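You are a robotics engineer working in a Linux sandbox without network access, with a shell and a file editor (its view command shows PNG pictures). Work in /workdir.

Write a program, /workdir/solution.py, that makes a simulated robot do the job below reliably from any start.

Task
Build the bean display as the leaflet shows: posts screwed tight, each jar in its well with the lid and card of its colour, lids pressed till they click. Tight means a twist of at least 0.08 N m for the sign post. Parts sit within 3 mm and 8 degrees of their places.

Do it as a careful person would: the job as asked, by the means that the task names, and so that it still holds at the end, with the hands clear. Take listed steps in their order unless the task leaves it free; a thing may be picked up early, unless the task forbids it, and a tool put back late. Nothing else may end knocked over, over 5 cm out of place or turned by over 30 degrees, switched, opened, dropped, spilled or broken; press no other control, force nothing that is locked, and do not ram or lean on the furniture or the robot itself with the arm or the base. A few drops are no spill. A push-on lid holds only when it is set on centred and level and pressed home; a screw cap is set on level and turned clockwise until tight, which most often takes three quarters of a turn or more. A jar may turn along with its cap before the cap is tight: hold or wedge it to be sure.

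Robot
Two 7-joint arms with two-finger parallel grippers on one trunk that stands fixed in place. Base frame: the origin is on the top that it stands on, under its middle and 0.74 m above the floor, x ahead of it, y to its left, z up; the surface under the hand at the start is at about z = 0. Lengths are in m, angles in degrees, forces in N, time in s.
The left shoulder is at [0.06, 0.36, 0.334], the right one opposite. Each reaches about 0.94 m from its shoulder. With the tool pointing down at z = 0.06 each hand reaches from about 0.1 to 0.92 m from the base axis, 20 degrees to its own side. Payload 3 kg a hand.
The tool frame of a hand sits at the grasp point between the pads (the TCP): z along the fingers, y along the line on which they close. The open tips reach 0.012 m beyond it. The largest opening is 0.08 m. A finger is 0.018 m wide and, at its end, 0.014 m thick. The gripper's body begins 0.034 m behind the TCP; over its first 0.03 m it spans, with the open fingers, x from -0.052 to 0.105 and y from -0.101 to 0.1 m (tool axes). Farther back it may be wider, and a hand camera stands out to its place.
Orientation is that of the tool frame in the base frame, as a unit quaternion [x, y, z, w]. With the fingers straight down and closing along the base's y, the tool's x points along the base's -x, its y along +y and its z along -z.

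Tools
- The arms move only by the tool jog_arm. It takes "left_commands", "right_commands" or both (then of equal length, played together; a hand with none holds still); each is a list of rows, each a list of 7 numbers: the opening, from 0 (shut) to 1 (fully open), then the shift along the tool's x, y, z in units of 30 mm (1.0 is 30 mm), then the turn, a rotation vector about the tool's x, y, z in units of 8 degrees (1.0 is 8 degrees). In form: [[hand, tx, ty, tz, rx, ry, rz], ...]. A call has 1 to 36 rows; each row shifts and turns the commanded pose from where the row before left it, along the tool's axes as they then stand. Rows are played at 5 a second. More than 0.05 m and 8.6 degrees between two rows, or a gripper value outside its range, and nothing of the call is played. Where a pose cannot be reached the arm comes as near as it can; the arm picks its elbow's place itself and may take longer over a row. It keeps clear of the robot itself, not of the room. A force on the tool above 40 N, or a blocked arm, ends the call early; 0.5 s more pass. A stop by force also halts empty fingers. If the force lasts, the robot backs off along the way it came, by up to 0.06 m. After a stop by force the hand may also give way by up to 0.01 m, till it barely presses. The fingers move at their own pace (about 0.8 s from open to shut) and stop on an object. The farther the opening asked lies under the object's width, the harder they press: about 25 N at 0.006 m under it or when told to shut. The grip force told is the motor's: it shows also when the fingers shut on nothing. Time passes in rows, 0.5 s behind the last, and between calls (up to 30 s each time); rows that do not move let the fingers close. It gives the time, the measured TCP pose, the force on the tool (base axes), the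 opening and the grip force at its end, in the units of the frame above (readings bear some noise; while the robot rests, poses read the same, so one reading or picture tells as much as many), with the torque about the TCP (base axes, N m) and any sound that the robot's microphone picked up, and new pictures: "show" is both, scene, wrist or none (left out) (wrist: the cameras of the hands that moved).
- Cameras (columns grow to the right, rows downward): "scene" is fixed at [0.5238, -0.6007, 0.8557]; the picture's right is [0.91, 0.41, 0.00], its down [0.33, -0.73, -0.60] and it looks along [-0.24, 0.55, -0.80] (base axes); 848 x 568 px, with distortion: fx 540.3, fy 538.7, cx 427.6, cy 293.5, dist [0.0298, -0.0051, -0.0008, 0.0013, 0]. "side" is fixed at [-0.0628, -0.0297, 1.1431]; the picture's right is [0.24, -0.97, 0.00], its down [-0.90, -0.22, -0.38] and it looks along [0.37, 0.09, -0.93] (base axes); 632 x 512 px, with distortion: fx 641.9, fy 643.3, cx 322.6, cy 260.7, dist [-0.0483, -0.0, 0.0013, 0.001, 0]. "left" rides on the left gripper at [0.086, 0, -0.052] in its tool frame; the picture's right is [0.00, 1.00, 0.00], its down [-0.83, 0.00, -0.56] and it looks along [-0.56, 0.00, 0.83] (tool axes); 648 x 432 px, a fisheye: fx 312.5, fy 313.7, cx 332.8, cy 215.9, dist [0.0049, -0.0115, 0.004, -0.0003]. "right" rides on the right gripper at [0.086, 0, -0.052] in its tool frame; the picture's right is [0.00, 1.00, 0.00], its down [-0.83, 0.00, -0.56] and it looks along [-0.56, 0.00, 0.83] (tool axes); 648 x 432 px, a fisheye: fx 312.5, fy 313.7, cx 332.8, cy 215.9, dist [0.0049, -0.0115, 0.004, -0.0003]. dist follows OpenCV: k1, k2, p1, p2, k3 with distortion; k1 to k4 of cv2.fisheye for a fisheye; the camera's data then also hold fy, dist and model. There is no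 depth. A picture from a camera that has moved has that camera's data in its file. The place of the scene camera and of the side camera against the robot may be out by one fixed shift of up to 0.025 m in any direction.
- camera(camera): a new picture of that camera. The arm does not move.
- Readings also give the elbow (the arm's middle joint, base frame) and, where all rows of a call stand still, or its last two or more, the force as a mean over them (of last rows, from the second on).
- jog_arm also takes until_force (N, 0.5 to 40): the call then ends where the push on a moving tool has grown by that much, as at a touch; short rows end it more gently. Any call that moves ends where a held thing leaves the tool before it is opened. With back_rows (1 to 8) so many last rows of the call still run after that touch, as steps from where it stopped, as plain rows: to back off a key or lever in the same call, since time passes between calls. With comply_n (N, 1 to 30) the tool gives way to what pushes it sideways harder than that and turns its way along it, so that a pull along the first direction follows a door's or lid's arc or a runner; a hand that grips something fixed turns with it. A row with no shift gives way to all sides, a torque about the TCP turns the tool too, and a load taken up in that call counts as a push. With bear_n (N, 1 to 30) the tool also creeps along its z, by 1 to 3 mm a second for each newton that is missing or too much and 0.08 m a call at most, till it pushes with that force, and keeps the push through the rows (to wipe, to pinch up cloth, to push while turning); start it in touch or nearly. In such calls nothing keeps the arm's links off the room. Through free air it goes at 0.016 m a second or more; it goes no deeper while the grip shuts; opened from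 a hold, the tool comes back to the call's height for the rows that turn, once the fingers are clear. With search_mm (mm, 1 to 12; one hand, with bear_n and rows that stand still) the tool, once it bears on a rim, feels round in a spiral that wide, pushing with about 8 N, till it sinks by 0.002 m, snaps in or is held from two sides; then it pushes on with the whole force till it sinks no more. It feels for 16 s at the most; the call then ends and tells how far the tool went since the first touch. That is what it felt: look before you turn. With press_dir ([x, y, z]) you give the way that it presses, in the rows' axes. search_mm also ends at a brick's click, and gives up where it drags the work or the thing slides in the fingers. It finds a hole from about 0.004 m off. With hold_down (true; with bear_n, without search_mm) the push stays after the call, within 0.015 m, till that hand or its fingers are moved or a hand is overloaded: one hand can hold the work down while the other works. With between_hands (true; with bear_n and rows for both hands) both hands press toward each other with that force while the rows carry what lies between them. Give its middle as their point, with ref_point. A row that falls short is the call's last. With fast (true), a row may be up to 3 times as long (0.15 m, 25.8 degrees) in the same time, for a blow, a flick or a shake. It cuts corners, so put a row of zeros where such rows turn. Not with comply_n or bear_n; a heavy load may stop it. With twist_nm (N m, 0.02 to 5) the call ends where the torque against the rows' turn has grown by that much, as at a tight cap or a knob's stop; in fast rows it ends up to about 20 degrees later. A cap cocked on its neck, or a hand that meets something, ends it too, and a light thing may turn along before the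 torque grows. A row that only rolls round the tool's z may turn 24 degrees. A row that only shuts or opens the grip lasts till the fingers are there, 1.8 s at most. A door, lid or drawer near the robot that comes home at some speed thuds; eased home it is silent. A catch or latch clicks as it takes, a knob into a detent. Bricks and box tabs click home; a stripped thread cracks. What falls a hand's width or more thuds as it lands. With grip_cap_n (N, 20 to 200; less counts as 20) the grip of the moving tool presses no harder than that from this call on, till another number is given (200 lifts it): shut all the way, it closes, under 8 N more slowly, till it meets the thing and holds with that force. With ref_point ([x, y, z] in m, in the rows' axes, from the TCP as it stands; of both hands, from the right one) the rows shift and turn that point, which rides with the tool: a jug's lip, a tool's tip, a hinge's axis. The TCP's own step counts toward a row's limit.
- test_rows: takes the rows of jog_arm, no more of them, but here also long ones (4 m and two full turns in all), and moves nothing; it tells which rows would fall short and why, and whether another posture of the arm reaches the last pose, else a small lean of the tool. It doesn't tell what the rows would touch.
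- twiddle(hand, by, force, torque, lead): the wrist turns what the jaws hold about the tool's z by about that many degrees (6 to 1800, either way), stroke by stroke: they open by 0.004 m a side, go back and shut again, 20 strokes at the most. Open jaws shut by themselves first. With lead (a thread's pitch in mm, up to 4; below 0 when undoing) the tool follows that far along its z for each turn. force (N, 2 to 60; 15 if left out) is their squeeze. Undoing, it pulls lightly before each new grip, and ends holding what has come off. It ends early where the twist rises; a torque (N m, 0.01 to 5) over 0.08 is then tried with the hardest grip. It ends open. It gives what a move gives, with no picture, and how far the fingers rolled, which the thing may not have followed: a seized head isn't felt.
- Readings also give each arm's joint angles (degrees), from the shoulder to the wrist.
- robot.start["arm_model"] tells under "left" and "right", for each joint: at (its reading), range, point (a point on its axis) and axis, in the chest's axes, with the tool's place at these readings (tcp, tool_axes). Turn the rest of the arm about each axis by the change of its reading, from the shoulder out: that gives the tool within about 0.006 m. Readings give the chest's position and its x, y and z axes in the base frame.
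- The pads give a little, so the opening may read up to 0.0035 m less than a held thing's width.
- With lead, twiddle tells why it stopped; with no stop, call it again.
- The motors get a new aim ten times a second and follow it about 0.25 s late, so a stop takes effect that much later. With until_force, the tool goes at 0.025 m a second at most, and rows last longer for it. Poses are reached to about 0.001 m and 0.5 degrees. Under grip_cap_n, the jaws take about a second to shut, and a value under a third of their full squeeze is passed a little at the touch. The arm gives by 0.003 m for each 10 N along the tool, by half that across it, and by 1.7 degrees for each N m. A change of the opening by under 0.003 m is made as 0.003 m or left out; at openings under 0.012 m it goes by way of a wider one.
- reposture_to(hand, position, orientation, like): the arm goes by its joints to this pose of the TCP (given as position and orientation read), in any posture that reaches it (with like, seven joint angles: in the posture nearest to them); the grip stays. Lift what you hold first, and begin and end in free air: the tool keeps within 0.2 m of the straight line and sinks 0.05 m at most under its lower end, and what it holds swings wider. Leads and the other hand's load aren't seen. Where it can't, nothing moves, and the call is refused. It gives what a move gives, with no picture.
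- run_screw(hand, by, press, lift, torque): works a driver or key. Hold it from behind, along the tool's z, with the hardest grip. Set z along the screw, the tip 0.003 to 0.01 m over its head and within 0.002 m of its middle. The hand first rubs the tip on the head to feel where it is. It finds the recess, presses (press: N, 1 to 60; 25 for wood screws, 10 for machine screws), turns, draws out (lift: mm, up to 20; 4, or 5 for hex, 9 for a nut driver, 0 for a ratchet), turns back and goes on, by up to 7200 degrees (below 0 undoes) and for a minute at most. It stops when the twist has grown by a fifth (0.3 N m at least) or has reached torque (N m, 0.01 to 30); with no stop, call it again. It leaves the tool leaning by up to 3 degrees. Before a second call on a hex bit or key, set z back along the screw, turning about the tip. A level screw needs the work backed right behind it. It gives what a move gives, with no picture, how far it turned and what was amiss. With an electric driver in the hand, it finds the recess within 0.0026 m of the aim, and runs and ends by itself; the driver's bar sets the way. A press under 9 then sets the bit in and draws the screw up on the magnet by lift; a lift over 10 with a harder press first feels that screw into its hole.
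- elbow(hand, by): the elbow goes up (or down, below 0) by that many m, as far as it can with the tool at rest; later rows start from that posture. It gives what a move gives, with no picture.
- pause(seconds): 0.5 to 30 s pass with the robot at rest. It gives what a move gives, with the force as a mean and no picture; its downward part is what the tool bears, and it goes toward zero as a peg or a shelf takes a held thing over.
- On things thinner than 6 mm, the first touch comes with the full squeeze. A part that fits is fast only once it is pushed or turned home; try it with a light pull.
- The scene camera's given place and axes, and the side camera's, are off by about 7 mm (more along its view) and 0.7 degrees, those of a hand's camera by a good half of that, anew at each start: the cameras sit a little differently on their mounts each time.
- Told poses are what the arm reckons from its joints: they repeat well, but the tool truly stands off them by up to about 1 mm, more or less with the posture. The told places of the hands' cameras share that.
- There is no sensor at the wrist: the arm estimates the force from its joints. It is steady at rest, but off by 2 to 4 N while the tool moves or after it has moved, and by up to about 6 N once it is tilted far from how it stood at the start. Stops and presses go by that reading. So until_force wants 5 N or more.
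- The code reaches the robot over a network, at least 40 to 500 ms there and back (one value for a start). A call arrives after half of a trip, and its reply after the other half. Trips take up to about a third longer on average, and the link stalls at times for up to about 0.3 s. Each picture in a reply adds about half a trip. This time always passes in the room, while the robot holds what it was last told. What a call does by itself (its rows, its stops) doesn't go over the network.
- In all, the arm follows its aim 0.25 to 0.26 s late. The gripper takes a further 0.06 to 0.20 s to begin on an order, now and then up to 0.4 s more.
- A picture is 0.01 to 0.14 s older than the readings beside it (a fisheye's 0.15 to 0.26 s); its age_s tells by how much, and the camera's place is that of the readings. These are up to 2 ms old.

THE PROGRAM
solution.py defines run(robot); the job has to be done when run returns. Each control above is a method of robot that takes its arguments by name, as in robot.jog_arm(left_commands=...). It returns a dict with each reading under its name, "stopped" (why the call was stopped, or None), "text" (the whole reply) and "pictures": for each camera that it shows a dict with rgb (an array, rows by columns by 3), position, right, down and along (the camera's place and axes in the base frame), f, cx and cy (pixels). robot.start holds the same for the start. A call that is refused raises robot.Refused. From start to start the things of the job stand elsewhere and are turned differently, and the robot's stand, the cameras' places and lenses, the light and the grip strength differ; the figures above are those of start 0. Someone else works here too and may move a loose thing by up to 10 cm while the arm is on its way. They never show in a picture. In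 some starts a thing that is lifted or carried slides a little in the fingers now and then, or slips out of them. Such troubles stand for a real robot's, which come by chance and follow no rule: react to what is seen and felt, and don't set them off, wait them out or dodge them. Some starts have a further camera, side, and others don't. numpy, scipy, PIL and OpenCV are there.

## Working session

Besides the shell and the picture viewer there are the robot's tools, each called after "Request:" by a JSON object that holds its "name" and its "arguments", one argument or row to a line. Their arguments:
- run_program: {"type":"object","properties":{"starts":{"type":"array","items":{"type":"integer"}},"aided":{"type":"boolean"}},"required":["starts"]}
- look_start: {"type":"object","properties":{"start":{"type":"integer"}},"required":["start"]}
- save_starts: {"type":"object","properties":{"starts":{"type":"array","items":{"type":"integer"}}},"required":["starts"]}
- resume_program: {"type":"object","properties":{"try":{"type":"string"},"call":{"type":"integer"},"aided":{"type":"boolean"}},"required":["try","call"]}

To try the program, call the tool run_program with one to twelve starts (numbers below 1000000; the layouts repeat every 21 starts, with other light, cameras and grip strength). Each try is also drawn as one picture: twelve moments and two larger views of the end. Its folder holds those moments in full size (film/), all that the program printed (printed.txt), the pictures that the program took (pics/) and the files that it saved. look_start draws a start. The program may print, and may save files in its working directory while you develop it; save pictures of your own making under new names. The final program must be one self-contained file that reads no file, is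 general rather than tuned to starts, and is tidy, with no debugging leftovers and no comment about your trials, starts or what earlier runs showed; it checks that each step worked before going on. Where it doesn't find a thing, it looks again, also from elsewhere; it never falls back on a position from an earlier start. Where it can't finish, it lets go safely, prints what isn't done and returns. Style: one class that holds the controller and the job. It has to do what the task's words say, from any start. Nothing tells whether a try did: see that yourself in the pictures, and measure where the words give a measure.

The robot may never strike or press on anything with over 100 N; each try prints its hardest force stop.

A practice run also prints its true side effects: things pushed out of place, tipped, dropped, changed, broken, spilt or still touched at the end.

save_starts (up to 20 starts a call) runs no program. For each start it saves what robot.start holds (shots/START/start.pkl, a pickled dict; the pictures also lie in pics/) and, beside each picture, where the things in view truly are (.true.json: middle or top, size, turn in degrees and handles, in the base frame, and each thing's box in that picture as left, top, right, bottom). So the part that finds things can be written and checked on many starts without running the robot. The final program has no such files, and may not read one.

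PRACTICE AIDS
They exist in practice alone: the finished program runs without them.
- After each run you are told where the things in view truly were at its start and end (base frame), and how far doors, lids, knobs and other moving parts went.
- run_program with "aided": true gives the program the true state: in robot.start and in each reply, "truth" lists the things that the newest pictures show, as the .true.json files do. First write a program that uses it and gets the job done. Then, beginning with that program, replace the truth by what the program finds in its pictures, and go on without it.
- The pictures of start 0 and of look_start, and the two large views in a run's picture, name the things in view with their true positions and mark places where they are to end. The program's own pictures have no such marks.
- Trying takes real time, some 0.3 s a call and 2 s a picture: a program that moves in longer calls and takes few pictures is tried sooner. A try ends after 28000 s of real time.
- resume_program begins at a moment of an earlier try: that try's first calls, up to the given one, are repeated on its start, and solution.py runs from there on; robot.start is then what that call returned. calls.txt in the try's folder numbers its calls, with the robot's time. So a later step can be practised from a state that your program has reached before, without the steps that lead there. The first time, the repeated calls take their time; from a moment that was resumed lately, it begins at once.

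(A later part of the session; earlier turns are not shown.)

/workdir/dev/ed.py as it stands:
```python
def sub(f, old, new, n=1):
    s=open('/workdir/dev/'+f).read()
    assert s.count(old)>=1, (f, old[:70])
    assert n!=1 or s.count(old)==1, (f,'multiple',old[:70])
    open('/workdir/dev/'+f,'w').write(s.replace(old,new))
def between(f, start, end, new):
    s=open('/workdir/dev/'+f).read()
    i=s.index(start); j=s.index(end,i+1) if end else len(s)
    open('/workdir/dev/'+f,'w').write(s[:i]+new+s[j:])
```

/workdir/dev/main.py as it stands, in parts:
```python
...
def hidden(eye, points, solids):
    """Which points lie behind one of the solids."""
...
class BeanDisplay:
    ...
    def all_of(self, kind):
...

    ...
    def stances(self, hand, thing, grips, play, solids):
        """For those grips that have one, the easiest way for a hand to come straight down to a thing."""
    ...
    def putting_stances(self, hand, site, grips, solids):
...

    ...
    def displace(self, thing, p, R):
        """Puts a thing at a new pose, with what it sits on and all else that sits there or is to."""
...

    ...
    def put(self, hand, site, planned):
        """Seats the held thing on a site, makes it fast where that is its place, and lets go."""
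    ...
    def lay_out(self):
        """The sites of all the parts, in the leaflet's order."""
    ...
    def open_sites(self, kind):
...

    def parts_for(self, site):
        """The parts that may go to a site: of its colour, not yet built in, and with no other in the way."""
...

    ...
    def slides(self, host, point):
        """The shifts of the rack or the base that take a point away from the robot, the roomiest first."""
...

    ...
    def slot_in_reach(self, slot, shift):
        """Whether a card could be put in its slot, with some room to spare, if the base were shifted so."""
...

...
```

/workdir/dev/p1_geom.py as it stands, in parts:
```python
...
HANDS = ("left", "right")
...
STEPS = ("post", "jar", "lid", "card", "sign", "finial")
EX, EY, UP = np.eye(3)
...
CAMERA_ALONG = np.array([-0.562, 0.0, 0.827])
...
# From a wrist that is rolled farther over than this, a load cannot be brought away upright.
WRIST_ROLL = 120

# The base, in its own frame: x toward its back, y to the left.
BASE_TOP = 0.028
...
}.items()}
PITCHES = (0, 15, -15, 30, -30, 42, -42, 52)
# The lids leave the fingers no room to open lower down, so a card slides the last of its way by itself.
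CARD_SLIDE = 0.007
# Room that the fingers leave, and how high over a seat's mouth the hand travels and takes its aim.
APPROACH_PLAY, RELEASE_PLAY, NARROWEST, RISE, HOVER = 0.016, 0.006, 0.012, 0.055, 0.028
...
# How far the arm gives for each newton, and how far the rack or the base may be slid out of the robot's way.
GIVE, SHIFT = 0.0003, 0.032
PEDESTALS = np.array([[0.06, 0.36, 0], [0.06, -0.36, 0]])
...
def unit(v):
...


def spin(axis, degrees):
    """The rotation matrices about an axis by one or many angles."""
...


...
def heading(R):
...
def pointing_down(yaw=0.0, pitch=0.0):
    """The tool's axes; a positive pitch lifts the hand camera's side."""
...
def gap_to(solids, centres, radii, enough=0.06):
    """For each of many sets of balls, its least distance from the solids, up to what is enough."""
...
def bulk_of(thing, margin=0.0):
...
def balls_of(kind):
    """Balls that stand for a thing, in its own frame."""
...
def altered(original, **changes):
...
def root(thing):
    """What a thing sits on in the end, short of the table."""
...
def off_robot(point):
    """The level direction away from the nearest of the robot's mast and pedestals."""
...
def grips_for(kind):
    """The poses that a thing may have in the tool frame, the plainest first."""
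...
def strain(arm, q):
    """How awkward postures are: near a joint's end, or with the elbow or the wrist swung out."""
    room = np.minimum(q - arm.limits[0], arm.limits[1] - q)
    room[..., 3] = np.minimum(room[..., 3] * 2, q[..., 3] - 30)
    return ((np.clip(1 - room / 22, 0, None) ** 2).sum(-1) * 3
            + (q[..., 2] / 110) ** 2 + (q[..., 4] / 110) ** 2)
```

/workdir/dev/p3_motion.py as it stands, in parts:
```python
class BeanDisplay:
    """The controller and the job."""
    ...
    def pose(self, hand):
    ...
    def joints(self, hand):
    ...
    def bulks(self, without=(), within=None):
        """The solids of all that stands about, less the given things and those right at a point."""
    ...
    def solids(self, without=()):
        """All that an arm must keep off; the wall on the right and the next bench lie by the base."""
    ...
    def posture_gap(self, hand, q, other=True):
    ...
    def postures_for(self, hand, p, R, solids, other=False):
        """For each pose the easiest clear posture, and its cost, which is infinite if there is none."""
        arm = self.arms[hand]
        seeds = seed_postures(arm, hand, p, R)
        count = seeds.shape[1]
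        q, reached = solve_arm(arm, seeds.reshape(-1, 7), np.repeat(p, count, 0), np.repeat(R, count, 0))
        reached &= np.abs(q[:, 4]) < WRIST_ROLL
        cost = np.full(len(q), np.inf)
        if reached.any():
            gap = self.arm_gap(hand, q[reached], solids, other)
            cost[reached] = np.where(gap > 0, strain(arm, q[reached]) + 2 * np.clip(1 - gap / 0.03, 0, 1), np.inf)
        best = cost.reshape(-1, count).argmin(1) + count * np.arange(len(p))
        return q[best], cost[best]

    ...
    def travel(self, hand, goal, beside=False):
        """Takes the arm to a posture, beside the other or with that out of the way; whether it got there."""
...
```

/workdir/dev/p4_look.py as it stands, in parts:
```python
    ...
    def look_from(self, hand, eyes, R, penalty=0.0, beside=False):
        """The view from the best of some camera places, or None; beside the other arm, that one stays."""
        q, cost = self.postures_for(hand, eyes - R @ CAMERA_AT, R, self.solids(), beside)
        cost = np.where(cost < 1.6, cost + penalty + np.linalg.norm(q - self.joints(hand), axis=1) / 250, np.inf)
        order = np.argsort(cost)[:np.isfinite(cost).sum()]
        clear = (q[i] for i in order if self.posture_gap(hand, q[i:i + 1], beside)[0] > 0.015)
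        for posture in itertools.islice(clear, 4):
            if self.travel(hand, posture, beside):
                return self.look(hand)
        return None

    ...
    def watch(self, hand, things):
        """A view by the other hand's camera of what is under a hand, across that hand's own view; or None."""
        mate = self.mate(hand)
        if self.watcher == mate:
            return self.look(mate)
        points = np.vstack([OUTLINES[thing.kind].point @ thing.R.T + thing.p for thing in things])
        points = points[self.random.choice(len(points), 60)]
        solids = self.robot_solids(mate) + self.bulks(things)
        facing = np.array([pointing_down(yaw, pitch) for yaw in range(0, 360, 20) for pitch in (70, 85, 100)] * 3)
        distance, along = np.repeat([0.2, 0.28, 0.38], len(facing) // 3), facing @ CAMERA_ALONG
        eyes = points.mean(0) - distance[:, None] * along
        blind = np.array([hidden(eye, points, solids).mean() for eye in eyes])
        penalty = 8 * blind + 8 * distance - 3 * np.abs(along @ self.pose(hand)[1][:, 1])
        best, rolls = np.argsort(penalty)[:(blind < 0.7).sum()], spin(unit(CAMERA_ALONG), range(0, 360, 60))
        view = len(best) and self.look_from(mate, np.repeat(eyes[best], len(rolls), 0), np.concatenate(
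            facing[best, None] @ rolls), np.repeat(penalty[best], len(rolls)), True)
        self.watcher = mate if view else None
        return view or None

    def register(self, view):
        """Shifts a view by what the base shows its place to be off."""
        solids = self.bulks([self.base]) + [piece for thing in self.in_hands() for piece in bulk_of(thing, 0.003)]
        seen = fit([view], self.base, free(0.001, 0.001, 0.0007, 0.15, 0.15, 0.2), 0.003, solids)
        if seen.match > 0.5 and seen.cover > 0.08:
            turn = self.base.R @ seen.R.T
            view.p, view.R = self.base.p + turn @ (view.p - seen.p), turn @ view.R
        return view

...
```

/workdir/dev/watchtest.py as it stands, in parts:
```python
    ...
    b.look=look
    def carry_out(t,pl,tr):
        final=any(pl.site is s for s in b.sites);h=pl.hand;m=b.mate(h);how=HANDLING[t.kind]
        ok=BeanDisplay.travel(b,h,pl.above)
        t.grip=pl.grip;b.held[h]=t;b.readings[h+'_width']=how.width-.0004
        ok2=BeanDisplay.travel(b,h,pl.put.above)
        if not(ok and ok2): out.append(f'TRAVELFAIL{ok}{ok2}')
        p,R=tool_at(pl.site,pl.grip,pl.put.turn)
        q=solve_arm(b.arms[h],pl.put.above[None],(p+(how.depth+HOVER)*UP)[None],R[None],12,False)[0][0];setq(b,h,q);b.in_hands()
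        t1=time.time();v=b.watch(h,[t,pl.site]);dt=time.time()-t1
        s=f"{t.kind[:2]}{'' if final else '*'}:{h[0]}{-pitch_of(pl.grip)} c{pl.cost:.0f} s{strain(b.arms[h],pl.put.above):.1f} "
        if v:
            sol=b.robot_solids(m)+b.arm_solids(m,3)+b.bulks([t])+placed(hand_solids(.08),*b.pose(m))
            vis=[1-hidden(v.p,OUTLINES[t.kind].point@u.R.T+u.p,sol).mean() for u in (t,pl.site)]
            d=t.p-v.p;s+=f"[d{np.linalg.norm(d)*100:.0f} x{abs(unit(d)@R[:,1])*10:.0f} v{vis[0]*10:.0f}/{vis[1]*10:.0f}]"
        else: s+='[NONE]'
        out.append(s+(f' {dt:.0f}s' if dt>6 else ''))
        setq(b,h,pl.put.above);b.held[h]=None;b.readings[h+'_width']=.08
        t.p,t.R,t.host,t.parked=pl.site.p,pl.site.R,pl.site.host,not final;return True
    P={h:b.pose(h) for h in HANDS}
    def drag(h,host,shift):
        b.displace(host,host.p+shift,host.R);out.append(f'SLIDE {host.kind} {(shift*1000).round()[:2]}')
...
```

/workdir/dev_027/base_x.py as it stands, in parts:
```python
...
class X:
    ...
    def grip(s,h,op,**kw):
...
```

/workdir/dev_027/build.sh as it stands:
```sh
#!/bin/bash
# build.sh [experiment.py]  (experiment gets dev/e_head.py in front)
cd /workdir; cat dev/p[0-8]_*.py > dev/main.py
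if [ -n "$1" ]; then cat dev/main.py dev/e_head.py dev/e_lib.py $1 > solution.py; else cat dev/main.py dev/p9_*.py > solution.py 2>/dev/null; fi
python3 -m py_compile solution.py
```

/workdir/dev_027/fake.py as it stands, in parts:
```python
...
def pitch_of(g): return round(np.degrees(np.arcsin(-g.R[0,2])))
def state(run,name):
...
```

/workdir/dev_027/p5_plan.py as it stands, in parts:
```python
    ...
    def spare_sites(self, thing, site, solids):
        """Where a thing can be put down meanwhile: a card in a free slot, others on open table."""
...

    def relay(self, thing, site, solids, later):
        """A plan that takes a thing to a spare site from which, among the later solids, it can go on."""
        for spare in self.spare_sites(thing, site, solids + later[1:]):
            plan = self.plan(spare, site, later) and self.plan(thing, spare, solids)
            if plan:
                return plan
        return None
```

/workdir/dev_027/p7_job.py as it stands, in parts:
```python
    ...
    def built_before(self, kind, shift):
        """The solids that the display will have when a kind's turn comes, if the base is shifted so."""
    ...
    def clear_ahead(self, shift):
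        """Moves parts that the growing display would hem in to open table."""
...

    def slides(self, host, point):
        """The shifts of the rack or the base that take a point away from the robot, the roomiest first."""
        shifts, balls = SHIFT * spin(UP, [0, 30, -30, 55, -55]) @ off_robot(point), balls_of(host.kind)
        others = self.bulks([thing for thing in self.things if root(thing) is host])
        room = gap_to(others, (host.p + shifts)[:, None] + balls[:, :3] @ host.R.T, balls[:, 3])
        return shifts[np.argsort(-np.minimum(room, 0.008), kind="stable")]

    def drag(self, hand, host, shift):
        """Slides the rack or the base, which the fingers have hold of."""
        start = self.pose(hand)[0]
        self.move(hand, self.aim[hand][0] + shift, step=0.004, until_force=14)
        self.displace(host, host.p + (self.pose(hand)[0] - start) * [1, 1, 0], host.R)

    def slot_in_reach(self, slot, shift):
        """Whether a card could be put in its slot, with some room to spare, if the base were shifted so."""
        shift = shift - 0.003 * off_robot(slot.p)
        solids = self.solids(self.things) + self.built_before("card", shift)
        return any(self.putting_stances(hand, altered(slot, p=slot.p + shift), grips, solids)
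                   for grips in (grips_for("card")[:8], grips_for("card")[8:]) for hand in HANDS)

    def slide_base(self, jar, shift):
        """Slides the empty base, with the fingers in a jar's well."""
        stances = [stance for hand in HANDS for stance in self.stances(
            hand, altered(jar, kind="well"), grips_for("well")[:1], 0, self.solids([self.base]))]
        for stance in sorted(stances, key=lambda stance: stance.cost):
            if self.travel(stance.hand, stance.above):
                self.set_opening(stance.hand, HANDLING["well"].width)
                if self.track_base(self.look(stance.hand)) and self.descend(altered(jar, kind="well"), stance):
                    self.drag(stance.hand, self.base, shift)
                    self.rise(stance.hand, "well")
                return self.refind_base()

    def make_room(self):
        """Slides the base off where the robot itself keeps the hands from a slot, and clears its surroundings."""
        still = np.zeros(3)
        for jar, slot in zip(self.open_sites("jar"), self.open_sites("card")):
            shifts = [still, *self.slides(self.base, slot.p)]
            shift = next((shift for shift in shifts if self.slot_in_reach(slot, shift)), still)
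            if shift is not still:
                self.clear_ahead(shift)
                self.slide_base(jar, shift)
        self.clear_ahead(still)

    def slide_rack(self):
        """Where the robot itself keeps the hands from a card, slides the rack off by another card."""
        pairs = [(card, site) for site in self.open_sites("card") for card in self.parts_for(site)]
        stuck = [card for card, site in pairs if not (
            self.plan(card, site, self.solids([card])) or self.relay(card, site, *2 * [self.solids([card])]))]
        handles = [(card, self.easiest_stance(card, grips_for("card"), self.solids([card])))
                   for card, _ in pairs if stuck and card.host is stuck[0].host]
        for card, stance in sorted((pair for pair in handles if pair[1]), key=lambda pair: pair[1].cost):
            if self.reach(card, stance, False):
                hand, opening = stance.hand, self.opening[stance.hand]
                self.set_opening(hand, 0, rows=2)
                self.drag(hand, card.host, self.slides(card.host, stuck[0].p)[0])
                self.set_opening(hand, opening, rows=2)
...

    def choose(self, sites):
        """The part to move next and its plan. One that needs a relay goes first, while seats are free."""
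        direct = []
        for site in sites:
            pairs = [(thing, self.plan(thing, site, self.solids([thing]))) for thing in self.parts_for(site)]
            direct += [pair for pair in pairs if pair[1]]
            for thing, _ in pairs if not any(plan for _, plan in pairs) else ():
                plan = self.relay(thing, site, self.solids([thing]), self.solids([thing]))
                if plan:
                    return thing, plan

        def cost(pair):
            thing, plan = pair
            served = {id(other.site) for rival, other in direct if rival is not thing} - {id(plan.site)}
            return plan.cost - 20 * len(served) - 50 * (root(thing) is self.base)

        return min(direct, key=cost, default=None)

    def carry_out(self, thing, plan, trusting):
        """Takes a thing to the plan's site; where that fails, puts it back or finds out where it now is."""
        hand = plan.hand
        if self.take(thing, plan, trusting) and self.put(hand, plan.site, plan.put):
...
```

```bash
cd /workdir/dev && cat > t.py <<'E'
from fake import *
b=state('027_start30','305');b.watcher=None
print(b.base.p,heading(b.base.R))
for t in b.things:
    if t.kind in('card','rack','sign','finial','holder'): print(t.kind,t.colour,(t.p*1000).round(),heading(t.R).round())
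for site in b.open_sites('card'):
    t=b.parts_for(site)[0];sol=b.solids([t])
    print(site.colour,(site.p*1000).round())
    for h in HANDS:
        P=b.putting_stances(h,site,grips_for('card'),sol);T=b.stances(h,t,grips_for('card'),APPROACH_PLAY,sol+bulk_of(t))
        f=lambda S:' '.join(f"{-pitch_of(s.grip)}/{(-s.grip.R.T@s.grip.p)[1]*1000:.0f}:{s.cost:.0f}" for s in sorted(S,key=lambda s:s.cost)[:9])
        print('  ',h,'put',len(P),f(P),'|| take',len(T),f(T))
E
python3 t.py
```

```text
[ 0.21 -0.06  0.  ] -0.4620240003683694
finial None [426.   2.   0.] 0.0
finial None [ 89. 195.   0.] 0.0
sign None [318.  -2.   0.] 7.0
card red [ 273. -392.    5.] -2.0
card green [ 275. -312.    5.] -2.0
card blue [ 329. -394.    5.] -2.0
card yellow [ 331. -314.    5.] -1.0
holder None [408. 159.   0.] 172.0
rack None [ 302. -353.    0.] -2.0
red [159.  62.  14.]
   left put 2 -15/22:8 15/-22:8 || take 6 -15/22:2 15/-22:2 0/-22:2 0/-22:2 0/22:2 0/22:2
   right put 2 -15/22:6 15/-22:6 || take 25 52/22:1 52/22:1 52/12:1 52/12:1 52/-0:2 52/-0:2 52/-12:2 42/22:3 42/22:3
green [159. -22.  14.]
   left put 18 30/22:2 -30/-22:2 15/22:2 30/22:3 -30/-22:3 -15/-22:3 15/22:3 -15/-22:3 42/22:4 || take 22 0/-22:1 0/-22:1 0/0:1 0/0:1 0/-12:1 0/-12:1 15/-12:1 0/12:1 0/12:1
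   right put 4 -15/-22:5 -15/-22:5 15/22:5 15/22:5 || take 0 
blue [ 158. -106.   14.]
   left put 14 15/22:2 -15/-22:2 15/22:2 -15/-22:3 0/22:3 0/-22:3 15/-22:4 0/22:4 0/-22:4 || take 17 -15/-12:1 0/-22:1 0/-22:1 -15/12:1 0/-12:1 -15/22:1 -15/22:1 0/-12:1 0/22:1
   right put 19 15/22:2 -15/-22:2 -30/-22:2 30/22:2 15/22:2 -15/-22:3 -30/-22:3 30/22:3 -30/-12:3 || take 70 52/22:1 52/22:1 52/12:1 52/12:1 42/22:1 42/22:1 52/-0:1 42/12:1 -42/-22:1
yellow [ 157. -190.   14.]
   left put 18 -15/-22:2 15/22:2 -15/-22:2 0/-22:3 -30/-22:3 15/22:3 0/22:3 30/22:3 -30/-22:4 || take 32 0/-22:1 0/-22:1 0/-12:1 0/-12:1 0/0:1 0/0:1 0/12:1 0/12:1 0/22:1
   right put 14 -30/-22:3 30/22:3 30/22:3 -30/-22:3 42/22:4 42/12:4 -42/-22:4 -42/-12:4 -30/-12:5 || take 21 42/-22:2 42/-22:2 30/-12:2 30/-12:2 30/-22:2 30/-22:2 -42/-22:3 30/22:3 30/12:3
```

```bash
cd /workdir/runs && grep -h "DRAG\|REFIND\|^base" 027_start30/log.txt 027_start24/log.txt | cut -c1-200; cd ../dev; cat > t.py <<'E'
from fake import *
b=state('027_start30','survey');b.watcher=None;b.sites=[];b.lay_out()
for slot in b.open_sites('card'):
    sh=[np.zeros(3),*b.slides(b.base,slot.p)]
    print((slot.p*1000).round(),[((s*1000).round()[:2],b.slot_in_reach(slot,s)) for s in sh])
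E
python3 t.py
```

```text
base [205.3 -70.1  -0.2] -0.0 0.0 0.0
   [53] DRAG base [1.9 7.6 0. ] [-0.9 -0.4  0.1]
   REFIND BASE [ 0.7 -2.2  0.2] -0.29439340790586693
base [ 204.5 -119.9   -0. ] 0.0 0.0 0.0
   [78] DRAG base [ 19.4 -24.8   0. ] [-1.9  3.8 -1.8]
   REFIND BASE [-8.8 10.4  0. ] -2.51331689806191
[158.  56.  14.] [(array([0., 0.]), False), (array([ 9., 31.]), True), (array([21., 24.]), True), (array([31., -6.]), True), (array([ 26., -19.]), True), (array([30., 11.]), True)]
[158. -28.  14.] [(array([0., 0.]), True), (array([23., 23.]), True), (array([32., -6.]), True), (array([30., 11.]), True), (array([ 24., -21.]), True), (array([ 14., -29.]), True)]
[ 158. -112.   14.] [(array([0., 0.]), True), (array([ 26., -18.]), True), (array([30., 11.]), True), (array([32., -3.]), True), (array([ -0., -32.]), True), (array([ 13., -29.]), True)]
[ 158. -196.   14.] [(array([0., 0.]), True), (array([ 1., 32.]), True), (array([-13.,  29.]), True), (array([16., 27.]), True), (array([28., 16.]), True), (array([32.,  2.]), True)]
```

```bash
cd /workdir/runs && grep -B8 -A3 "DRAG" 027_start30/log.txt | cut -c1-220; grep -B5 -A3 "DRAG" 027_start24/log.txt | cut -c1-220
```

```text
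green card [ 275.1 -311.6    5. ] -1.7 0.92 7.7
blue card [ 328.8 -393.7    5. ] -1.7 0.88 6.1
yellow card [ 331.2 -313.6    5. ] -1.4 0.84 6.7
leaflet [462.1 -47.4   0. ] -1.3 0.0 0.0
holder [408.2 159.5   0. ] 171.6 0.0 0.0
rack [ 302.  -352.7    0. ] -1.6 0.0 0.0
      #19 track_base base m1.00 c0.42 d[-0.5  0.3  0. ] r[ 0.    0.   -0.02]
   [53] jog_arm right stopped in row 4 (right hand): FORCE [210.7  64.   31.2] [-0.9 -0.4  0.1]
   [53] DRAG base [1.9 7.6 0. ] [-0.9 -0.4  0.1]
      #20 refind_base base m0.96 c1.00 d[-0.7  1.5  0. ] r[ 0.    0.   -0.35]
   REFIND BASE [ 0.7 -2.2  0.2] -0.29439340790586693
-- ckpt 59 == post [403.8 129.7  18. ] -> [ 250.3 -229.7   28. ] left pitch 0 grip [  0.   0. 136.] cost 0.6 t=124 cpu=21
      #20 track_base base m0.88 c0.10 d[0.1 0.3 0. ] r[ 0.    0.   -0.02]
      #20 sight_load blue lid m0.97 c0.60 d[ 0.7 -0.2 -0.9] r[0.02 0.01 0.  ]
      #20 sight_load blue lid m0.97 c0.60 d[ 0.8 -0.4 -1.1] r[-0.71 -0.41  0.  ]
   [69] lower True off [ 0.4 -0.3 -0.8] F [-0.3  1.8  3.2] w 0.0514
      #21 track_base base m0.87 c0.50 d[ 0.3 -0.5  0. ] r[ 0.    0.   -0.01]
   [78] DRAG base [ 19.4 -24.8   0. ] [-1.9  3.8 -1.8]
      #22 refind_base base m0.98 c0.92 d[-0.5 -0.6  0. ] r[ 0.    0.   -0.53]
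   REFIND BASE [-8.8 10.4  0. ] -2.51331689806191
-- ckpt 81 == post [261.4 187.4  18. ] -> [266.8  28.3  28. ] right pitch 0 grip [  0.   0. 136.] cost 0.8 t=165 cpu=27
```

```bash
cd /workdir/dev && python3 - <<'E'
from ed import *
between('p4_look.py','        facing = np.array([pointing_down(yaw, pitch) for yaw in range(0, 360, 20)','    def register','''        facing = np.array([pointing_down(yaw, pitch) for yaw in range(0, 360, 20) for pitch in (65, 78, 91, 104)] * 3)
        distance, along = np.repeat([0.21, 0.29, 0.38], len(facing) // 3), facing @ CAMERA_ALONG
        eyes = points.mean(0) - distance[:, None] * along
        blind = np.array([hidden(eye, points, solids).mean() for eye in eyes])
        penalty = 8 * blind + 8 * distance - 3 * np.abs(along @ self.pose(hand)[1][:, 1])
        order, rolls = np.argsort(penalty)[:(blind < 0.75).sum()], spin(unit(CAMERA_ALONG), range(0, 360, 45))
        for first in range(0, len(order), 24):
            some = np.repeat(order[first:first + 24], len(rolls))
            view = self.look_from(mate, eyes[some], facing[some] @ np.resize(rolls, (len(some), 3, 3)), penalty[some], True)
            if view:
                self.watcher = mate
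                return view
        return None

''')
sub('p4_look.py','np.where(cost < 1.6, cost','np.where(cost < 1.6 + beside, cost')
sub('p1_geom.py','+ (q[..., 2] / 110) ** 2 + (q[..., 4] / 110) ** 2)','+ (q[..., 0] / 110) ** 4 + (q[..., 2] / 110) ** 2 + (q[..., 4] / 110) ** 2)')
between('p5_plan.py','    def relay(',None,'''    def relay(self, thing, site, solids, later, limit=np.inf):
        """A plan that takes a thing to a spare site from which, among the later solids, it can go on."""
        for spare in self.spare_sites(thing, site, solids + later[1:]):
            onward = self.plan(spare, site, later)
            plan = onward and onward.cost < limit and self.plan(thing, spare, solids)
            if plan and plan.cost < limit:
                return plan
        return None
''')
between('p7_job.py','    def make_room','    def slide_rack','''    def make_room(self):
        """Slides the base off where the robot itself keeps the hands from a slot, and clears its surroundings."""
        still, origin, slots = np.zeros(3), self.base.p, self.open_sites("card")
        for jar, slot in 2 * list(zip(self.open_sites("jar"), slots)):
            if not self.slot_in_reach(slot, still):
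                left = 1 - np.linalg.norm(self.base.p - origin) / (1.25 * SHIFT)
                for shift in min(1.25 * left, 1) * self.slides(self.base, slot.p):
                    if all(self.slot_in_reach(other, shift) for other in slots):
                        self.clear_ahead(shift)
                        self.slide_base(jar, shift)
                        break
        self.clear_ahead(still)

''')
sub('p7_job.py','step=0.004, until_force=14)','step=0.004, until_force=24 if host is self.base else 14)')
between('p7_job.py','    def choose','    def carry_out','''    def choose(self, sites):
        """The part to move next and its plan. The hardest goes first, while there are free seats for a relay."""
        plans = [[(thing, plan) for thing in self.parts_for(site)
                  if (plan := self.plan(thing, site, self.solids([thing])))] for site in sites]
        least = [min((plan.cost for _, plan in pairs), default=np.inf) for pairs in plans]
        for i in np.argsort(least)[::-1]:
            for thing in self.parts_for(sites[i]) if least[i] > AWKWARD else ():
                plan = self.relay(thing, sites[i], self.solids([thing]), self.solids([thing]), least[i] - 1)
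                if plan:
                    return thing, plan
        direct = [pair for pairs in plans for pair in pairs]

        def cost(pair):
            thing, plan = pair
            rivals = [other for rival, other in direct if rival is not thing and other.site is not plan.site]
            rest = min((other.cost for other in rivals), default=50) if thing.colour is None else -2 * plan.cost
            return plan.cost + rest - 100 * (root(thing) is self.base)

        return min(direct, key=cost, default=None)

''')
sub('p1_geom.py','PITCHES = (0, 15, -15, 30, -30, 42, -42, 52)\n','PITCHES = (0, 15, -15, 30, -30, 42, -42, 52)\n# A plan that costs more than this is worth a relay.\nAWKWARD = 11\n')
E
cd /workdir && dev/build.sh dev/e_all.py && cd dev && (OMP_NUM_THREADS=1 timeout 570 python3 watchtest.py 027_start36 027_start30 027_start24 & OMP_NUM_THREADS=1 timeout 570 python3 watchtest.py 027_start26 027_start25 027_start28; wait) | sed 's/ s0\.[0-9]//g'
```

```text
027_start36 [0.25 0.13] 79 s 186 hops po:r-15 c4 [d24 x8 v7/10] | po:l0 c1 [d24 x8 v7/10] | ja:l30 c4 [d29 x9 v6/10] | ja:l30 c3 [d29 x6 v6/10] | ja:r-15 c4 [d22 x6 v7/10] | ja:l15 c2 [d29 x9 v6/10] | li:r30 c6 [d28 x5 v7/8] | li:l0 c5 [d29 x9 v6/8] | li:l0 c4 [d28 x9 v6/7] | li:r0 c4 [d29 x6 v7/7] | ca:r0 c5 [d38 x8 v8/6] 11s | ca:r15 c5 [d21 x4 v8/6] | ca:l0 c5 [d29 x5 v9/6] | ca:l15 c5 [d30 x3 v8/6] | si:l0 c6 [d28 x10 v10/10] | fi:r0 c3 [d21 x4 v7/10] | fi:l0 c2 [d21 x2 v8/10]
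027_start26 [ 0.25 -0.17] 99 s 190 hops po:l0 c1 [d31 x9 v7/10] | po:l0 c1 [d24 x7 v7/10] | ja:l-30 c3 [d29 x9 v6/10] | ja:r0 c2 [d38 x8 v6/10] | ja:r-15 c2 [d29 x7 v7/10] | ja:l0 c1 [d29 x8 v6/10] | li:l-30 c6 [d29 x7 v5/8] | li:l15 c5 [d29 x8 v5/8] | li:r0 c5 [d20 x9 v5/8] | li:l0 c5 [d29 x6 v7/8] | ca:r-42 c14 s3.3 [d29 x9 v6/2] | ca:r-30 c7 s1.6 [d22 x3 v8/6] | ca:r-15 c6 s1.8 [d20 x4 v8/6] | ca:l0 c6 [d38 x9 v9/6] 10s | si:l0 c6 [d20 x9 v7/7] | fi:l0 c2 [d21 x1 v8/10] | fi:l0 c4 [d21 x1 v8/10]
027_start30 [ 0.21 -0.04] 86 s 187 hops SLIDE base [ 9. 31.] | po:r0 c1 [d31 x8 v7/10] | po:l0 c1 [d25 x8 v6/10] | ja:r-30 c4 [d29 x9 v6/10] | ja:r30 c4 [d29 x9 v5/10] | ja:r-15 c4 [d29 x8 v6/10] | ja:r15 c2 [d29 x9 v6/10] | li:r42 c6 [d21 x6 v7/8] | li:r30 c5 [d29 x10 v5/8] | li:r15 c5 [d29 x8 v5/8] | li:r0 c4 [d29 x8 v6/8] | SLIDE rack [31.  7.] | ca:l0 c7 s1.4 [d29 x5 v8/5] 6s | ca:l-15 c5 [d21 x7 v8/5] | ca:l15 c5 [d29 x9 v8/6] 10s | FAIL card[array([ 306., -305.])] | si:r0 c5 [d29 x10 v10/10] | fi:r0 c3 [d21 x5 v7/10] | fi:l0 c3 [d21 x5 v7/10]
027_start25 [ 0.26 -0.17] 80 s 203 hops po:l0 c1 [d31 x9 v7/10] | po:l0 c1 [d24 x7 v7/10] | ja:r-30 c3 [d30 x8 v5/10] | ja:l15 c2 [d29 x9 v6/10] | ja:r-15 c2 [d29 x5 v8/10] | ja:l0 c2 [d30 x9 v6/10] | li:r30 c6 [d20 x9 v5/8] | li:r30 c5 [d29 x7 v5/8] | li:l0 c4 [d29 x9 v5/8] | li:l0 c4 [d29 x7 v6/8] | ca:r-42 c14 s3.3 [d39 x5 v7/5] | ca:r-30 c7 [d21 x4 v8/6] | ca:r-15 c7 s1.8 [d21 x4 v8/6] | ca:r30 c7 s1.3 [d21 x3 v8/6] | si:l0 c5 [d20 x8 v7/8] | fi:r0 c4 [d21 x5 v7/10] | fi:l-15 c4 [d21 x2 v9/10]
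027_start28 [ 0.25 -0.17] 77 s 180 hops po:l0 c1 [d31 x9 v7/10] | po:l0 c1 [d24 x7 v7/10] | TRAVELFAILFalseTrue | ja:l0 c2 [d29 x8 v6/10] | ja:l-15 c2 [d30 x9 v7/10] | ja:l0 c1 [d29 x9 v7/10] | ja:l0 c1 [d29 x9 v7/10] | li:r42 c7 [d21 x3 v8/8] | li:r42 c6 [d28 x9 v4/6] 9s | li:l0 c5 [d29 x9 v5/8] | li:l0 c4 [d29 x9 v5/8] | ca:r-42 c15 s3.3 [d29 x8 v6/1] | ca:r-30 c7 s1.6 [d29 x6 v8/5] | ca:r0 c6 [d21 x4 v8/6] | ca:r15 c5 [d30 x6 v8/5] | si:l0 c6 [d28 x10 v10/8] | fi:l0 c2 [d21 x7 v4/10] | fi:r-30 c6 [d21 x4 v7/10]
027_start24 [ 0.22 -0.15] 99 s 233 hops li*:r52 c15 [d20 x6 v6/10] | SLIDE base [ 19. -25.] | po:r0 c1 [d32 x7 v7/10] | po:l0 c2 [d32 x8 v6/10] | ja:r42 c7 s1.2 [d29 x9 v2/10] | ja:r-30 c4 [d29 x9 v5/10] | ja:r-15 c2 [d29 x8 v6/10] | ja:r0 c1 [d29 x9 v6/10] | li:r42 c7 [d21 x9 v4/8] | li:l-15 c6 [d29 x8 v6/8] | li:r-30 c5 [d28 x7 v5/8] | li:l15 c5 [d29 x8 v6/8] | ca:l30 c9 [d29 x4 v8/6] | ca:r-15 c8 s1.5 [d29 x5 v8/6] | ca:r30 c6 [d21 x3 v8/6] | ca:l-15 c5 [d29 x9 v8/6] | si:l0 c5 [d29 x9 v10/9] | fi:r0 c3 [d21 x2 v8/10] | fi:l15 c4 [d21 x5 v6/10]
```

```bash
cd /workdir/dev && cat > t.py <<'E'
from fake import *
b=state('027_start30','survey');b.watcher=None;b.sites=[];b.lay_out()
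b.displace(b.base,b.base.p+[.009,.031,0],b.base.R);r=b.all_of('rack')[0];b.displace(r,r.p+[.031,.007,0],r.R)
for k in STEPS[:3]:
    for s in b.open_sites(k):
        t=b.parts_for(s)[0];t.p,t.R,t.host=s.p,s.R,s.host;s.thing=t
for site in b.open_sites('card'):
    t=b.parts_for(site)[0];sol=b.solids([t])
    print(site.colour,(site.p*1000).round())
    for h in HANDS:
        P=b.putting_stances(h,site,grips_for('card'),sol);T=b.stances(h,t,grips_for('card'),APPROACH_PLAY,sol+bulk_of(t))
        f=lambda S:' '.join(f"{-pitch_of(s.grip)}/{(-s.grip.R.T@s.grip.p)[1]*1000:.0f}/{(-s.grip.R.T@s.grip.p)[2]*1000:.0f}:{s.cost:.0f}" for s in sorted(S,key=lambda s:s.cost)[:6])
        print('  ',h,'put',len(P),f(P),'|| take',len(T),f(T))
E
python3 t.py
```

```text
red [167.  87.  14.]
   left put 8 15/22/49:3 -15/-22/49:3 15/22/44:3 -15/-22/44:4 0/22/49:4 0/22/44:5 || take 20 -15/-0/49:1 -15/12/49:1 -15/12/44:1 -15/22/49:1 -15/22/44:1 0/-22/44:1
   right put 10 -15/-22/49:3 0/-22/49:3 15/22/49:3 0/22/49:3 -15/-22/44:3 15/22/44:4 || take 42 52/22/49:1 52/22/44:1 52/12/44:1 52/12/49:1 52/-0/49:1 52/-0/44:1
green [167.   3.  14.]
   left put 0  || take 35 -15/-22/49:1 -15/-22/44:1 -15/-12/49:1 0/-22/49:1 0/-22/44:1 0/-12/49:1
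   right put 1 -42/-22/49:5 || take 4 30/0/44:3 30/12/49:4 30/12/44:4 52/-12/49:5
blue [167. -81.  14.]
   left put 18 15/22/49:2 -15/-22/49:2 -30/-22/49:2 30/22/49:2 15/22/44:3 -15/-22/44:3 || take 27 -15/-22/49:1 -15/-22/44:1 -15/-12/49:1 -15/-12/44:1 -15/-0/49:1 -15/0/44:1
   right put 6 0/22/49:4 15/-22/49:5 -15/22/49:5 0/22/44:5 0/-22/49:5 0/-22/44:7 || take 80 52/22/49:1 52/22/44:1 52/12/44:1 42/22/49:1 30/22/49:1 42/22/44:1
yellow [ 167. -165.   14.]
   left put 18 -15/-22/49:2 15/22/49:2 -15/-22/44:3 15/22/44:3 0/-22/49:3 -30/-22/49:3 || take 49 -15/-22/49:1 -15/-12/49:1 -15/22/49:1 0/-22/49:1 0/-22/44:1 0/-12/49:1
   right put 16 30/22/49:2 -30/-22/49:2 30/22/44:3 -30/-22/44:3 42/22/49:4 -30/-12/49:4 || take 62 30/12/49:1 30/12/44:1 30/0/49:1 30/0/44:1 42/-12/49:1 30/-12/49:1
```

```bash
cd /workdir/dev && python3 - <<'E'
from ed import *
between('p7_job.py','    def slides','    def drag','''    def slides(self, host, point, length):
        """The shifts of the rack or the base that take a point away from the robot, and how cramped each leaves it."""
        shifts, balls = length * spin(UP, [0, 30, -30, 55, -55]) @ off_robot(point), balls_of(host.kind)
        others = self.bulks([thing for thing in self.things if root(thing) is host])
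        room = gap_to(others, (host.p + shifts)[:, None] + balls[:, :3] @ host.R.T, balls[:, 3], 0.008)
        return shifts, 1 - room / 0.008

''')
between('p7_job.py','    def slot_in_reach','    def slide_base','''    def slot_cost(self, slot, shift):
        """How hard it would be to put a card in its slot, with some room to spare, if the base were shifted so."""
        shift = shift - 0.003 * off_robot(slot.p)
        solids = self.solids(self.things) + self.built_before("card", shift)
        for grips in (grips_for("card")[:20], grips_for("card")[20:]):
            costs = [stance.cost + stance.grip.cost for hand in HANDS
                     for stance in self.putting_stances(hand, altered(slot, p=slot.p + shift), grips, solids)]
            if costs:
                return min(costs)
        return np.inf

''')
between('p7_job.py','    def make_room','    def slide_rack','''    def make_room(self):
        """Slides the base off where the robot itself keeps the hands from a slot, and clears its surroundings."""
        still, origin, slots = np.zeros(3), self.base.p, self.open_sites("card")
        for jar, slot in 2 * list(zip(self.open_sites("jar"), slots)):
            length = min(SHIFT, MOST_SHIFT - np.linalg.norm(self.base.p - origin))
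            if length > 0.01 and self.slot_cost(slot, still) == np.inf:
                shifts, cramped = self.slides(self.base, slot.p, length)
                costs = cramped + [max(self.slot_cost(other, shift) for other in slots) for shift in shifts]
                self.clear_ahead(shifts[costs.argmin()])
                self.slide_base(jar, shifts[costs.argmin()])
        self.clear_ahead(still)

''')
sub('p7_job.py','''                self.drag(hand, card.host, self.slides(card.host, stuck[0].p)[0])''','''                shifts, cramped = self.slides(card.host, stuck[0].p, SHIFT)
                self.drag(hand, card.host, shifts[cramped.argmin()])''')
sub('p1_geom.py','GIVE, SHIFT = 0.0003, 0.032','GIVE, SHIFT, MOST_SHIFT = 0.0003, 0.032, 0.042')
sub('p3_motion.py','reached &= np.abs(q[:, 4]) < WRIST_ROLL','reached &= (np.abs(q[:, 4]) < WRIST_ROLL) & (strain(arm, q) < MOST_STRAIN)')
sub('p1_geom.py','WRIST_ROLL = 120\n','WRIST_ROLL = 120\nMOST_STRAIN = 3.0\n')
sub('watchtest.py',"out.append(f'TRAVELFAIL{ok}{ok2}')","out.append(f'TRAVELFAIL{ok}{ok2} {pl.above.round()} {pl.put.above.round()} {dbg}')")
sub('watchtest.py',"        ok=BeanDisplay.travel(b,h,pl.above)\n","        b.opening[h]=max(how.width+pl.play,NARROWEST);ok=BeanDisplay.travel(b,h,pl.above);dbg=(b.posture_gap(h,pl.above[None]),np.round(b.joints(m)))\n")
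sub('watchtest.py',"b.held[h]=None;b.readings[h+'_width']=.08","b.held[h]=None;b.readings[h+'_width']=b.opening[h]=max(how.width+RELEASE_PLAY,NARROWEST)")
E
cd /workdir && dev/build.sh dev/e_all.py && cd dev && (OMP_NUM_THREADS=1 timeout 570 python3 watchtest.py 027_start30 027_start24 025_start22 & OMP_NUM_THREADS=1 timeout 570 python3 watchtest.py 027_start26 027_start25 027_start28 025_start14; wait) | sed 's/ s0\.[0-9]//g; s/ \[d[^]]*\]//g'
```

```text
027_start30 [ 0.24 -0.08] 72 s 202 hops SLIDE base [31. -6.] | po:r0 c1 | po:l0 c1 | ja:r-30 c4 | ja:r30 c4 | ja:r-15 c4 | ja:r15 c2 | li:r42 c6 | li:r30 c6 | li:r15 c5 | li:r0 c4 | ca:l0 c7 | ca:l0 c5 | ca:l0 c5 | ca:l0 c5 | si:r0 c5 | fi:r0 c3 | fi:l0 c2
027_start26 [ 0.25 -0.17] 89 s 181 hops po:l0 c1 | po:l0 c1 | ja:l-30 c3 | ja:r0 c2 | ja:r-15 c2 | ja:l0 c1 | li:l-30 c6 | li:l15 c5 | li:r0 c5 | li:l0 c5 | SLIDE rack [32. -5.] | ca:l-42 c10 | ca:r30 c7 s1.3 | ca:r0 c6 | ca:r15 c5 | si:l0 c6 | fi:l0 c2 | fi:l0 c4
027_start24 [ 0.22 -0.15] 86 s 234 hops li*:r52 c15 | SLIDE base [ 19. -25.] | po:r0 c1 | po:l0 c2 | ja:r42 c7 s1.2 | ja:r-30 c4 | ja:r-15 c2 | ja:r0 c1 | li:r42 c7 | li:l-15 c6 | li:r-30 c5 | li:l15 c5 | ca:l30 c9 | ca:r-15 c8 s1.5 | ca:r30 c6 | ca:l-15 c5 | si:l0 c5 | fi:r0 c3 | fi:l15 c4
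027_start25 [ 0.26 -0.17] 137 s 185 hops po:l0 c1 | po:l0 c1 | ja:r-30 c3 | ja:l15 c2 | ja:r-15 c2 | ja:l0 c2 | li:r30 c6 | li:r30 c5 | li:l0 c4 | li:l0 c4 | SLIDE rack [31. -9.] | ca:r-30 c7 s1.6 | ca:r-15 c6 s1.8 | ca:l15 c6 8s | FAIL card[array([ 366., -450.])] | si:l0 c5 | TRAVELFAILFalseTrue [ 89.  21. -82. 162.  56.  25. 105.] [ 56. -15.   0. 147.   0.  48.  86.] (array([0.02]), array([ 20., -35.,   0.,  95.,   0.,  85.,   0.])) | fi:r0 c4 | fi:l15 c4
025_start22 [ 0.25 -0.12] 101 s 215 hops li*:l-15 c7 | po:l0 c1 | po:l0 c1 | ja:r-15 c2 | ja:l0 c2 | ja:r0 c1 | ja:l0 c1 | li:r-15 c5 | li:l0 c4 | li:r0 c4 | li:r0 c4 | ca:r-15 c6 | ca:r30 c6 | ca:l0 c5 | ca:l-15 c5 | si:l0 c5 | fi:r0 c3 | fi:r42 c8
027_start28 [ 0.25 -0.17] 81 s 167 hops po:l0 c1 | po:l0 c1 | TRAVELFAILFalseTrue [ 45.  29.  43. 125. -33.  38.  -9.] [ 64.   6.   0. 147.  -0.  27. -41.] (array([-0.02]), array([ 20., -35.,   0.,  95.,   0.,  85.,   0.])) | ja:l0 c2 | ja:l-15 c2 | ja:l0 c1 | ja:l0 c1 | li:r42 c7 | li:r42 c6 8s | li:l0 c5 | li:l0 c4 | SLIDE rack [31. -7.] | ca:r-30 c7 s1.6 | ca:r0 c6 | ca:r15 c5 | FAIL card[array([ 488., -454.])] | si:l0 c6 | fi:l0 c2 | fi:r-30 c6
025_start14 [ 0.26 -0.17] 79 s 180 hops po:l0 c1 | po:l0 c1 | ja:l42 c7 | ja:r15 c2 | ja:l0 c1 | ja:l0 c1 | li:r42 c8 | li:r30 c5 | li:r15 c4 | li:r0 c4 | SLIDE rack [31. -7.] | ca:r-30 c7 | ca:r-15 c7 s1.8 | ca:r30 c7 s1.3 | FAIL card[array([ 343., -424.])] | si:l0 c5 | fi:r0 c3 | fi:l0 c3
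```

```bash
cd /workdir/dev && cat > t.py <<'E'
from fake import *
for st in sys.argv[1:]:
    b=state(st,'survey');b.watcher=None;b.sites=[];b.lay_out();slots=b.open_sites('card')
    c=np.array([b.slot_cost(s,np.zeros(3)) for s in slots]);print(st,b.base.p[:2],c)
    if c.max()>6.5:
        sh,cr=b.slides(b.base,slots[c.argmax()].p,SHIFT)
        for s,k in zip(sh,cr): print('    ',(s*1000).round()[:2],round(k,1),np.array([b.slot_cost(x,s) for x in slots]))
E
(OMP_NUM_THREADS=1 python3 t.py 027_start25 027_start28 027_start36 027_start38 027_start39 025_start21 027_start29 > out/1.txt & OMP_NUM_THREADS=1 python3 t.py 025_start14 025_start23 027_start32 027_start41 025_start22 027_start27 > out/2.txt; wait); cat out/1.txt out/2.txt
```

```text
027_start25 [ 0.26 -0.17] [4.3  4.32 4.36 9.55]
     [29. 13.] 1.2 [4.26 4.28 4.32 5.05]
     [19. 26.] 0.0 [4.25 4.29 4.33 4.57]
     [32. -4.] 1.5 [4.27 4.29 4.33 4.8 ]
     [ 6. 31.] 0.0 [4.27 4.3  4.34 4.77]
     [ 27. -17.] 0.9 [4.28 4.3  4.34 8.84]
027_start28 [ 0.25 -0.17] [4.3  4.32 4.36 9.55]
     [29. 13.] 1.9 [4.26 4.28 4.32 5.05]
     [19. 26.] 0.7 [4.25 4.29 4.33 4.57]
     [32. -4.] 2.3 [4.27 4.29 4.33 4.8 ]
     [ 6. 31.] 0.0 [4.27 4.3  4.34 4.76]
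     [ 27. -17.] 1.6 [4.28 4.3  4.34 8.84]
027_start36 [0.25 0.13] [4.46 4.35 4.31 4.29]
027_start38 [ 0.26 -0.02] [4.34 4.29 4.31 4.35]
027_start39 [ 0.25 -0.07] [4.27 4.29 4.33 4.37]
025_start21 [0.25 0.03] [4.36 4.32 4.29 4.34]
027_start29 [ 0.26 -0.02] [4.34 4.29 4.31 4.35]
025_start14 [ 0.26 -0.17] [4.3  4.32 4.36 9.42]
     [29. 13.] 0.0 [4.26 4.28 4.32 4.96]
     [19. 26.] 0.0 [4.25 4.29 4.33 4.53]
     [32. -4.] 0.0 [4.27 4.29 4.33 4.78]
     [ 6. 31.] 0.2 [4.27 4.3  4.34 4.71]
     [ 27. -17.] 0.5 [4.28 4.3  4.34 8.74]
025_start23 [ 0.26 -0.17] [4.3  4.32 4.36 9.58]
     [29. 13.] 0.2 [4.26 4.28 4.32 5.06]
     [19. 26.] 0.0 [4.25 4.29 4.33 4.57]
     [32. -4.] 0.5 [4.27 4.29 4.33 4.8 ]
     [ 6. 31.] 0.0 [4.27 4.3  4.34 4.78]
     [ 27. -17.] 1.4 [4.28 4.3  4.34 8.86]
027_start32 [0.26 0.13] [4.44 4.35 4.31 4.29]
027_start41 [0.25 0.03] [4.36 4.31 4.29 4.34]
025_start22 [ 0.25 -0.12] [4.29 4.31 4.35 4.39]
027_start27 [ 0.25 -0.17] [4.3  4.32 4.36 9.69]
     [29. 13.] 1.4 [4.26 4.28 4.32 5.17]
     [19. 26.] 0.1 [4.25 4.29 4.33 4.61]
     [32. -4.] 1.7 [4.27 4.29 4.33 4.82]
     [ 6. 31.] 0.1 [4.27 4.3  4.34 4.84]
     [ 27. -17.] 1.1 [4.28 4.3  4.34 8.97]
```

```bash
cd /workdir/runs && ls 027_start24 | head -30 | tr '\n' ' '; ls 027_start24/film | tr '\n' ' '; ls *.png 2>/dev/null | tail -3; tail -5 027_start24/printed.txt
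```

```text
calls.txt ck_106.pkl ck_55.pkl ck_81.pkl ck_survey.pkl data.pkl film film.png log.txt pics printed.txt solution.py 00_0s.png 01_27s.png 02_48s.png 03_85s.png 04_122s.png 05_156s.png 06_194s.png 07_318s.png 08_394s.png 09_543s.png 10_669s.png 11_822s.png RuntimeError: a post could be neither seated nor put back
37 pics; 469 calls; cpu 32 clock 822.4
```

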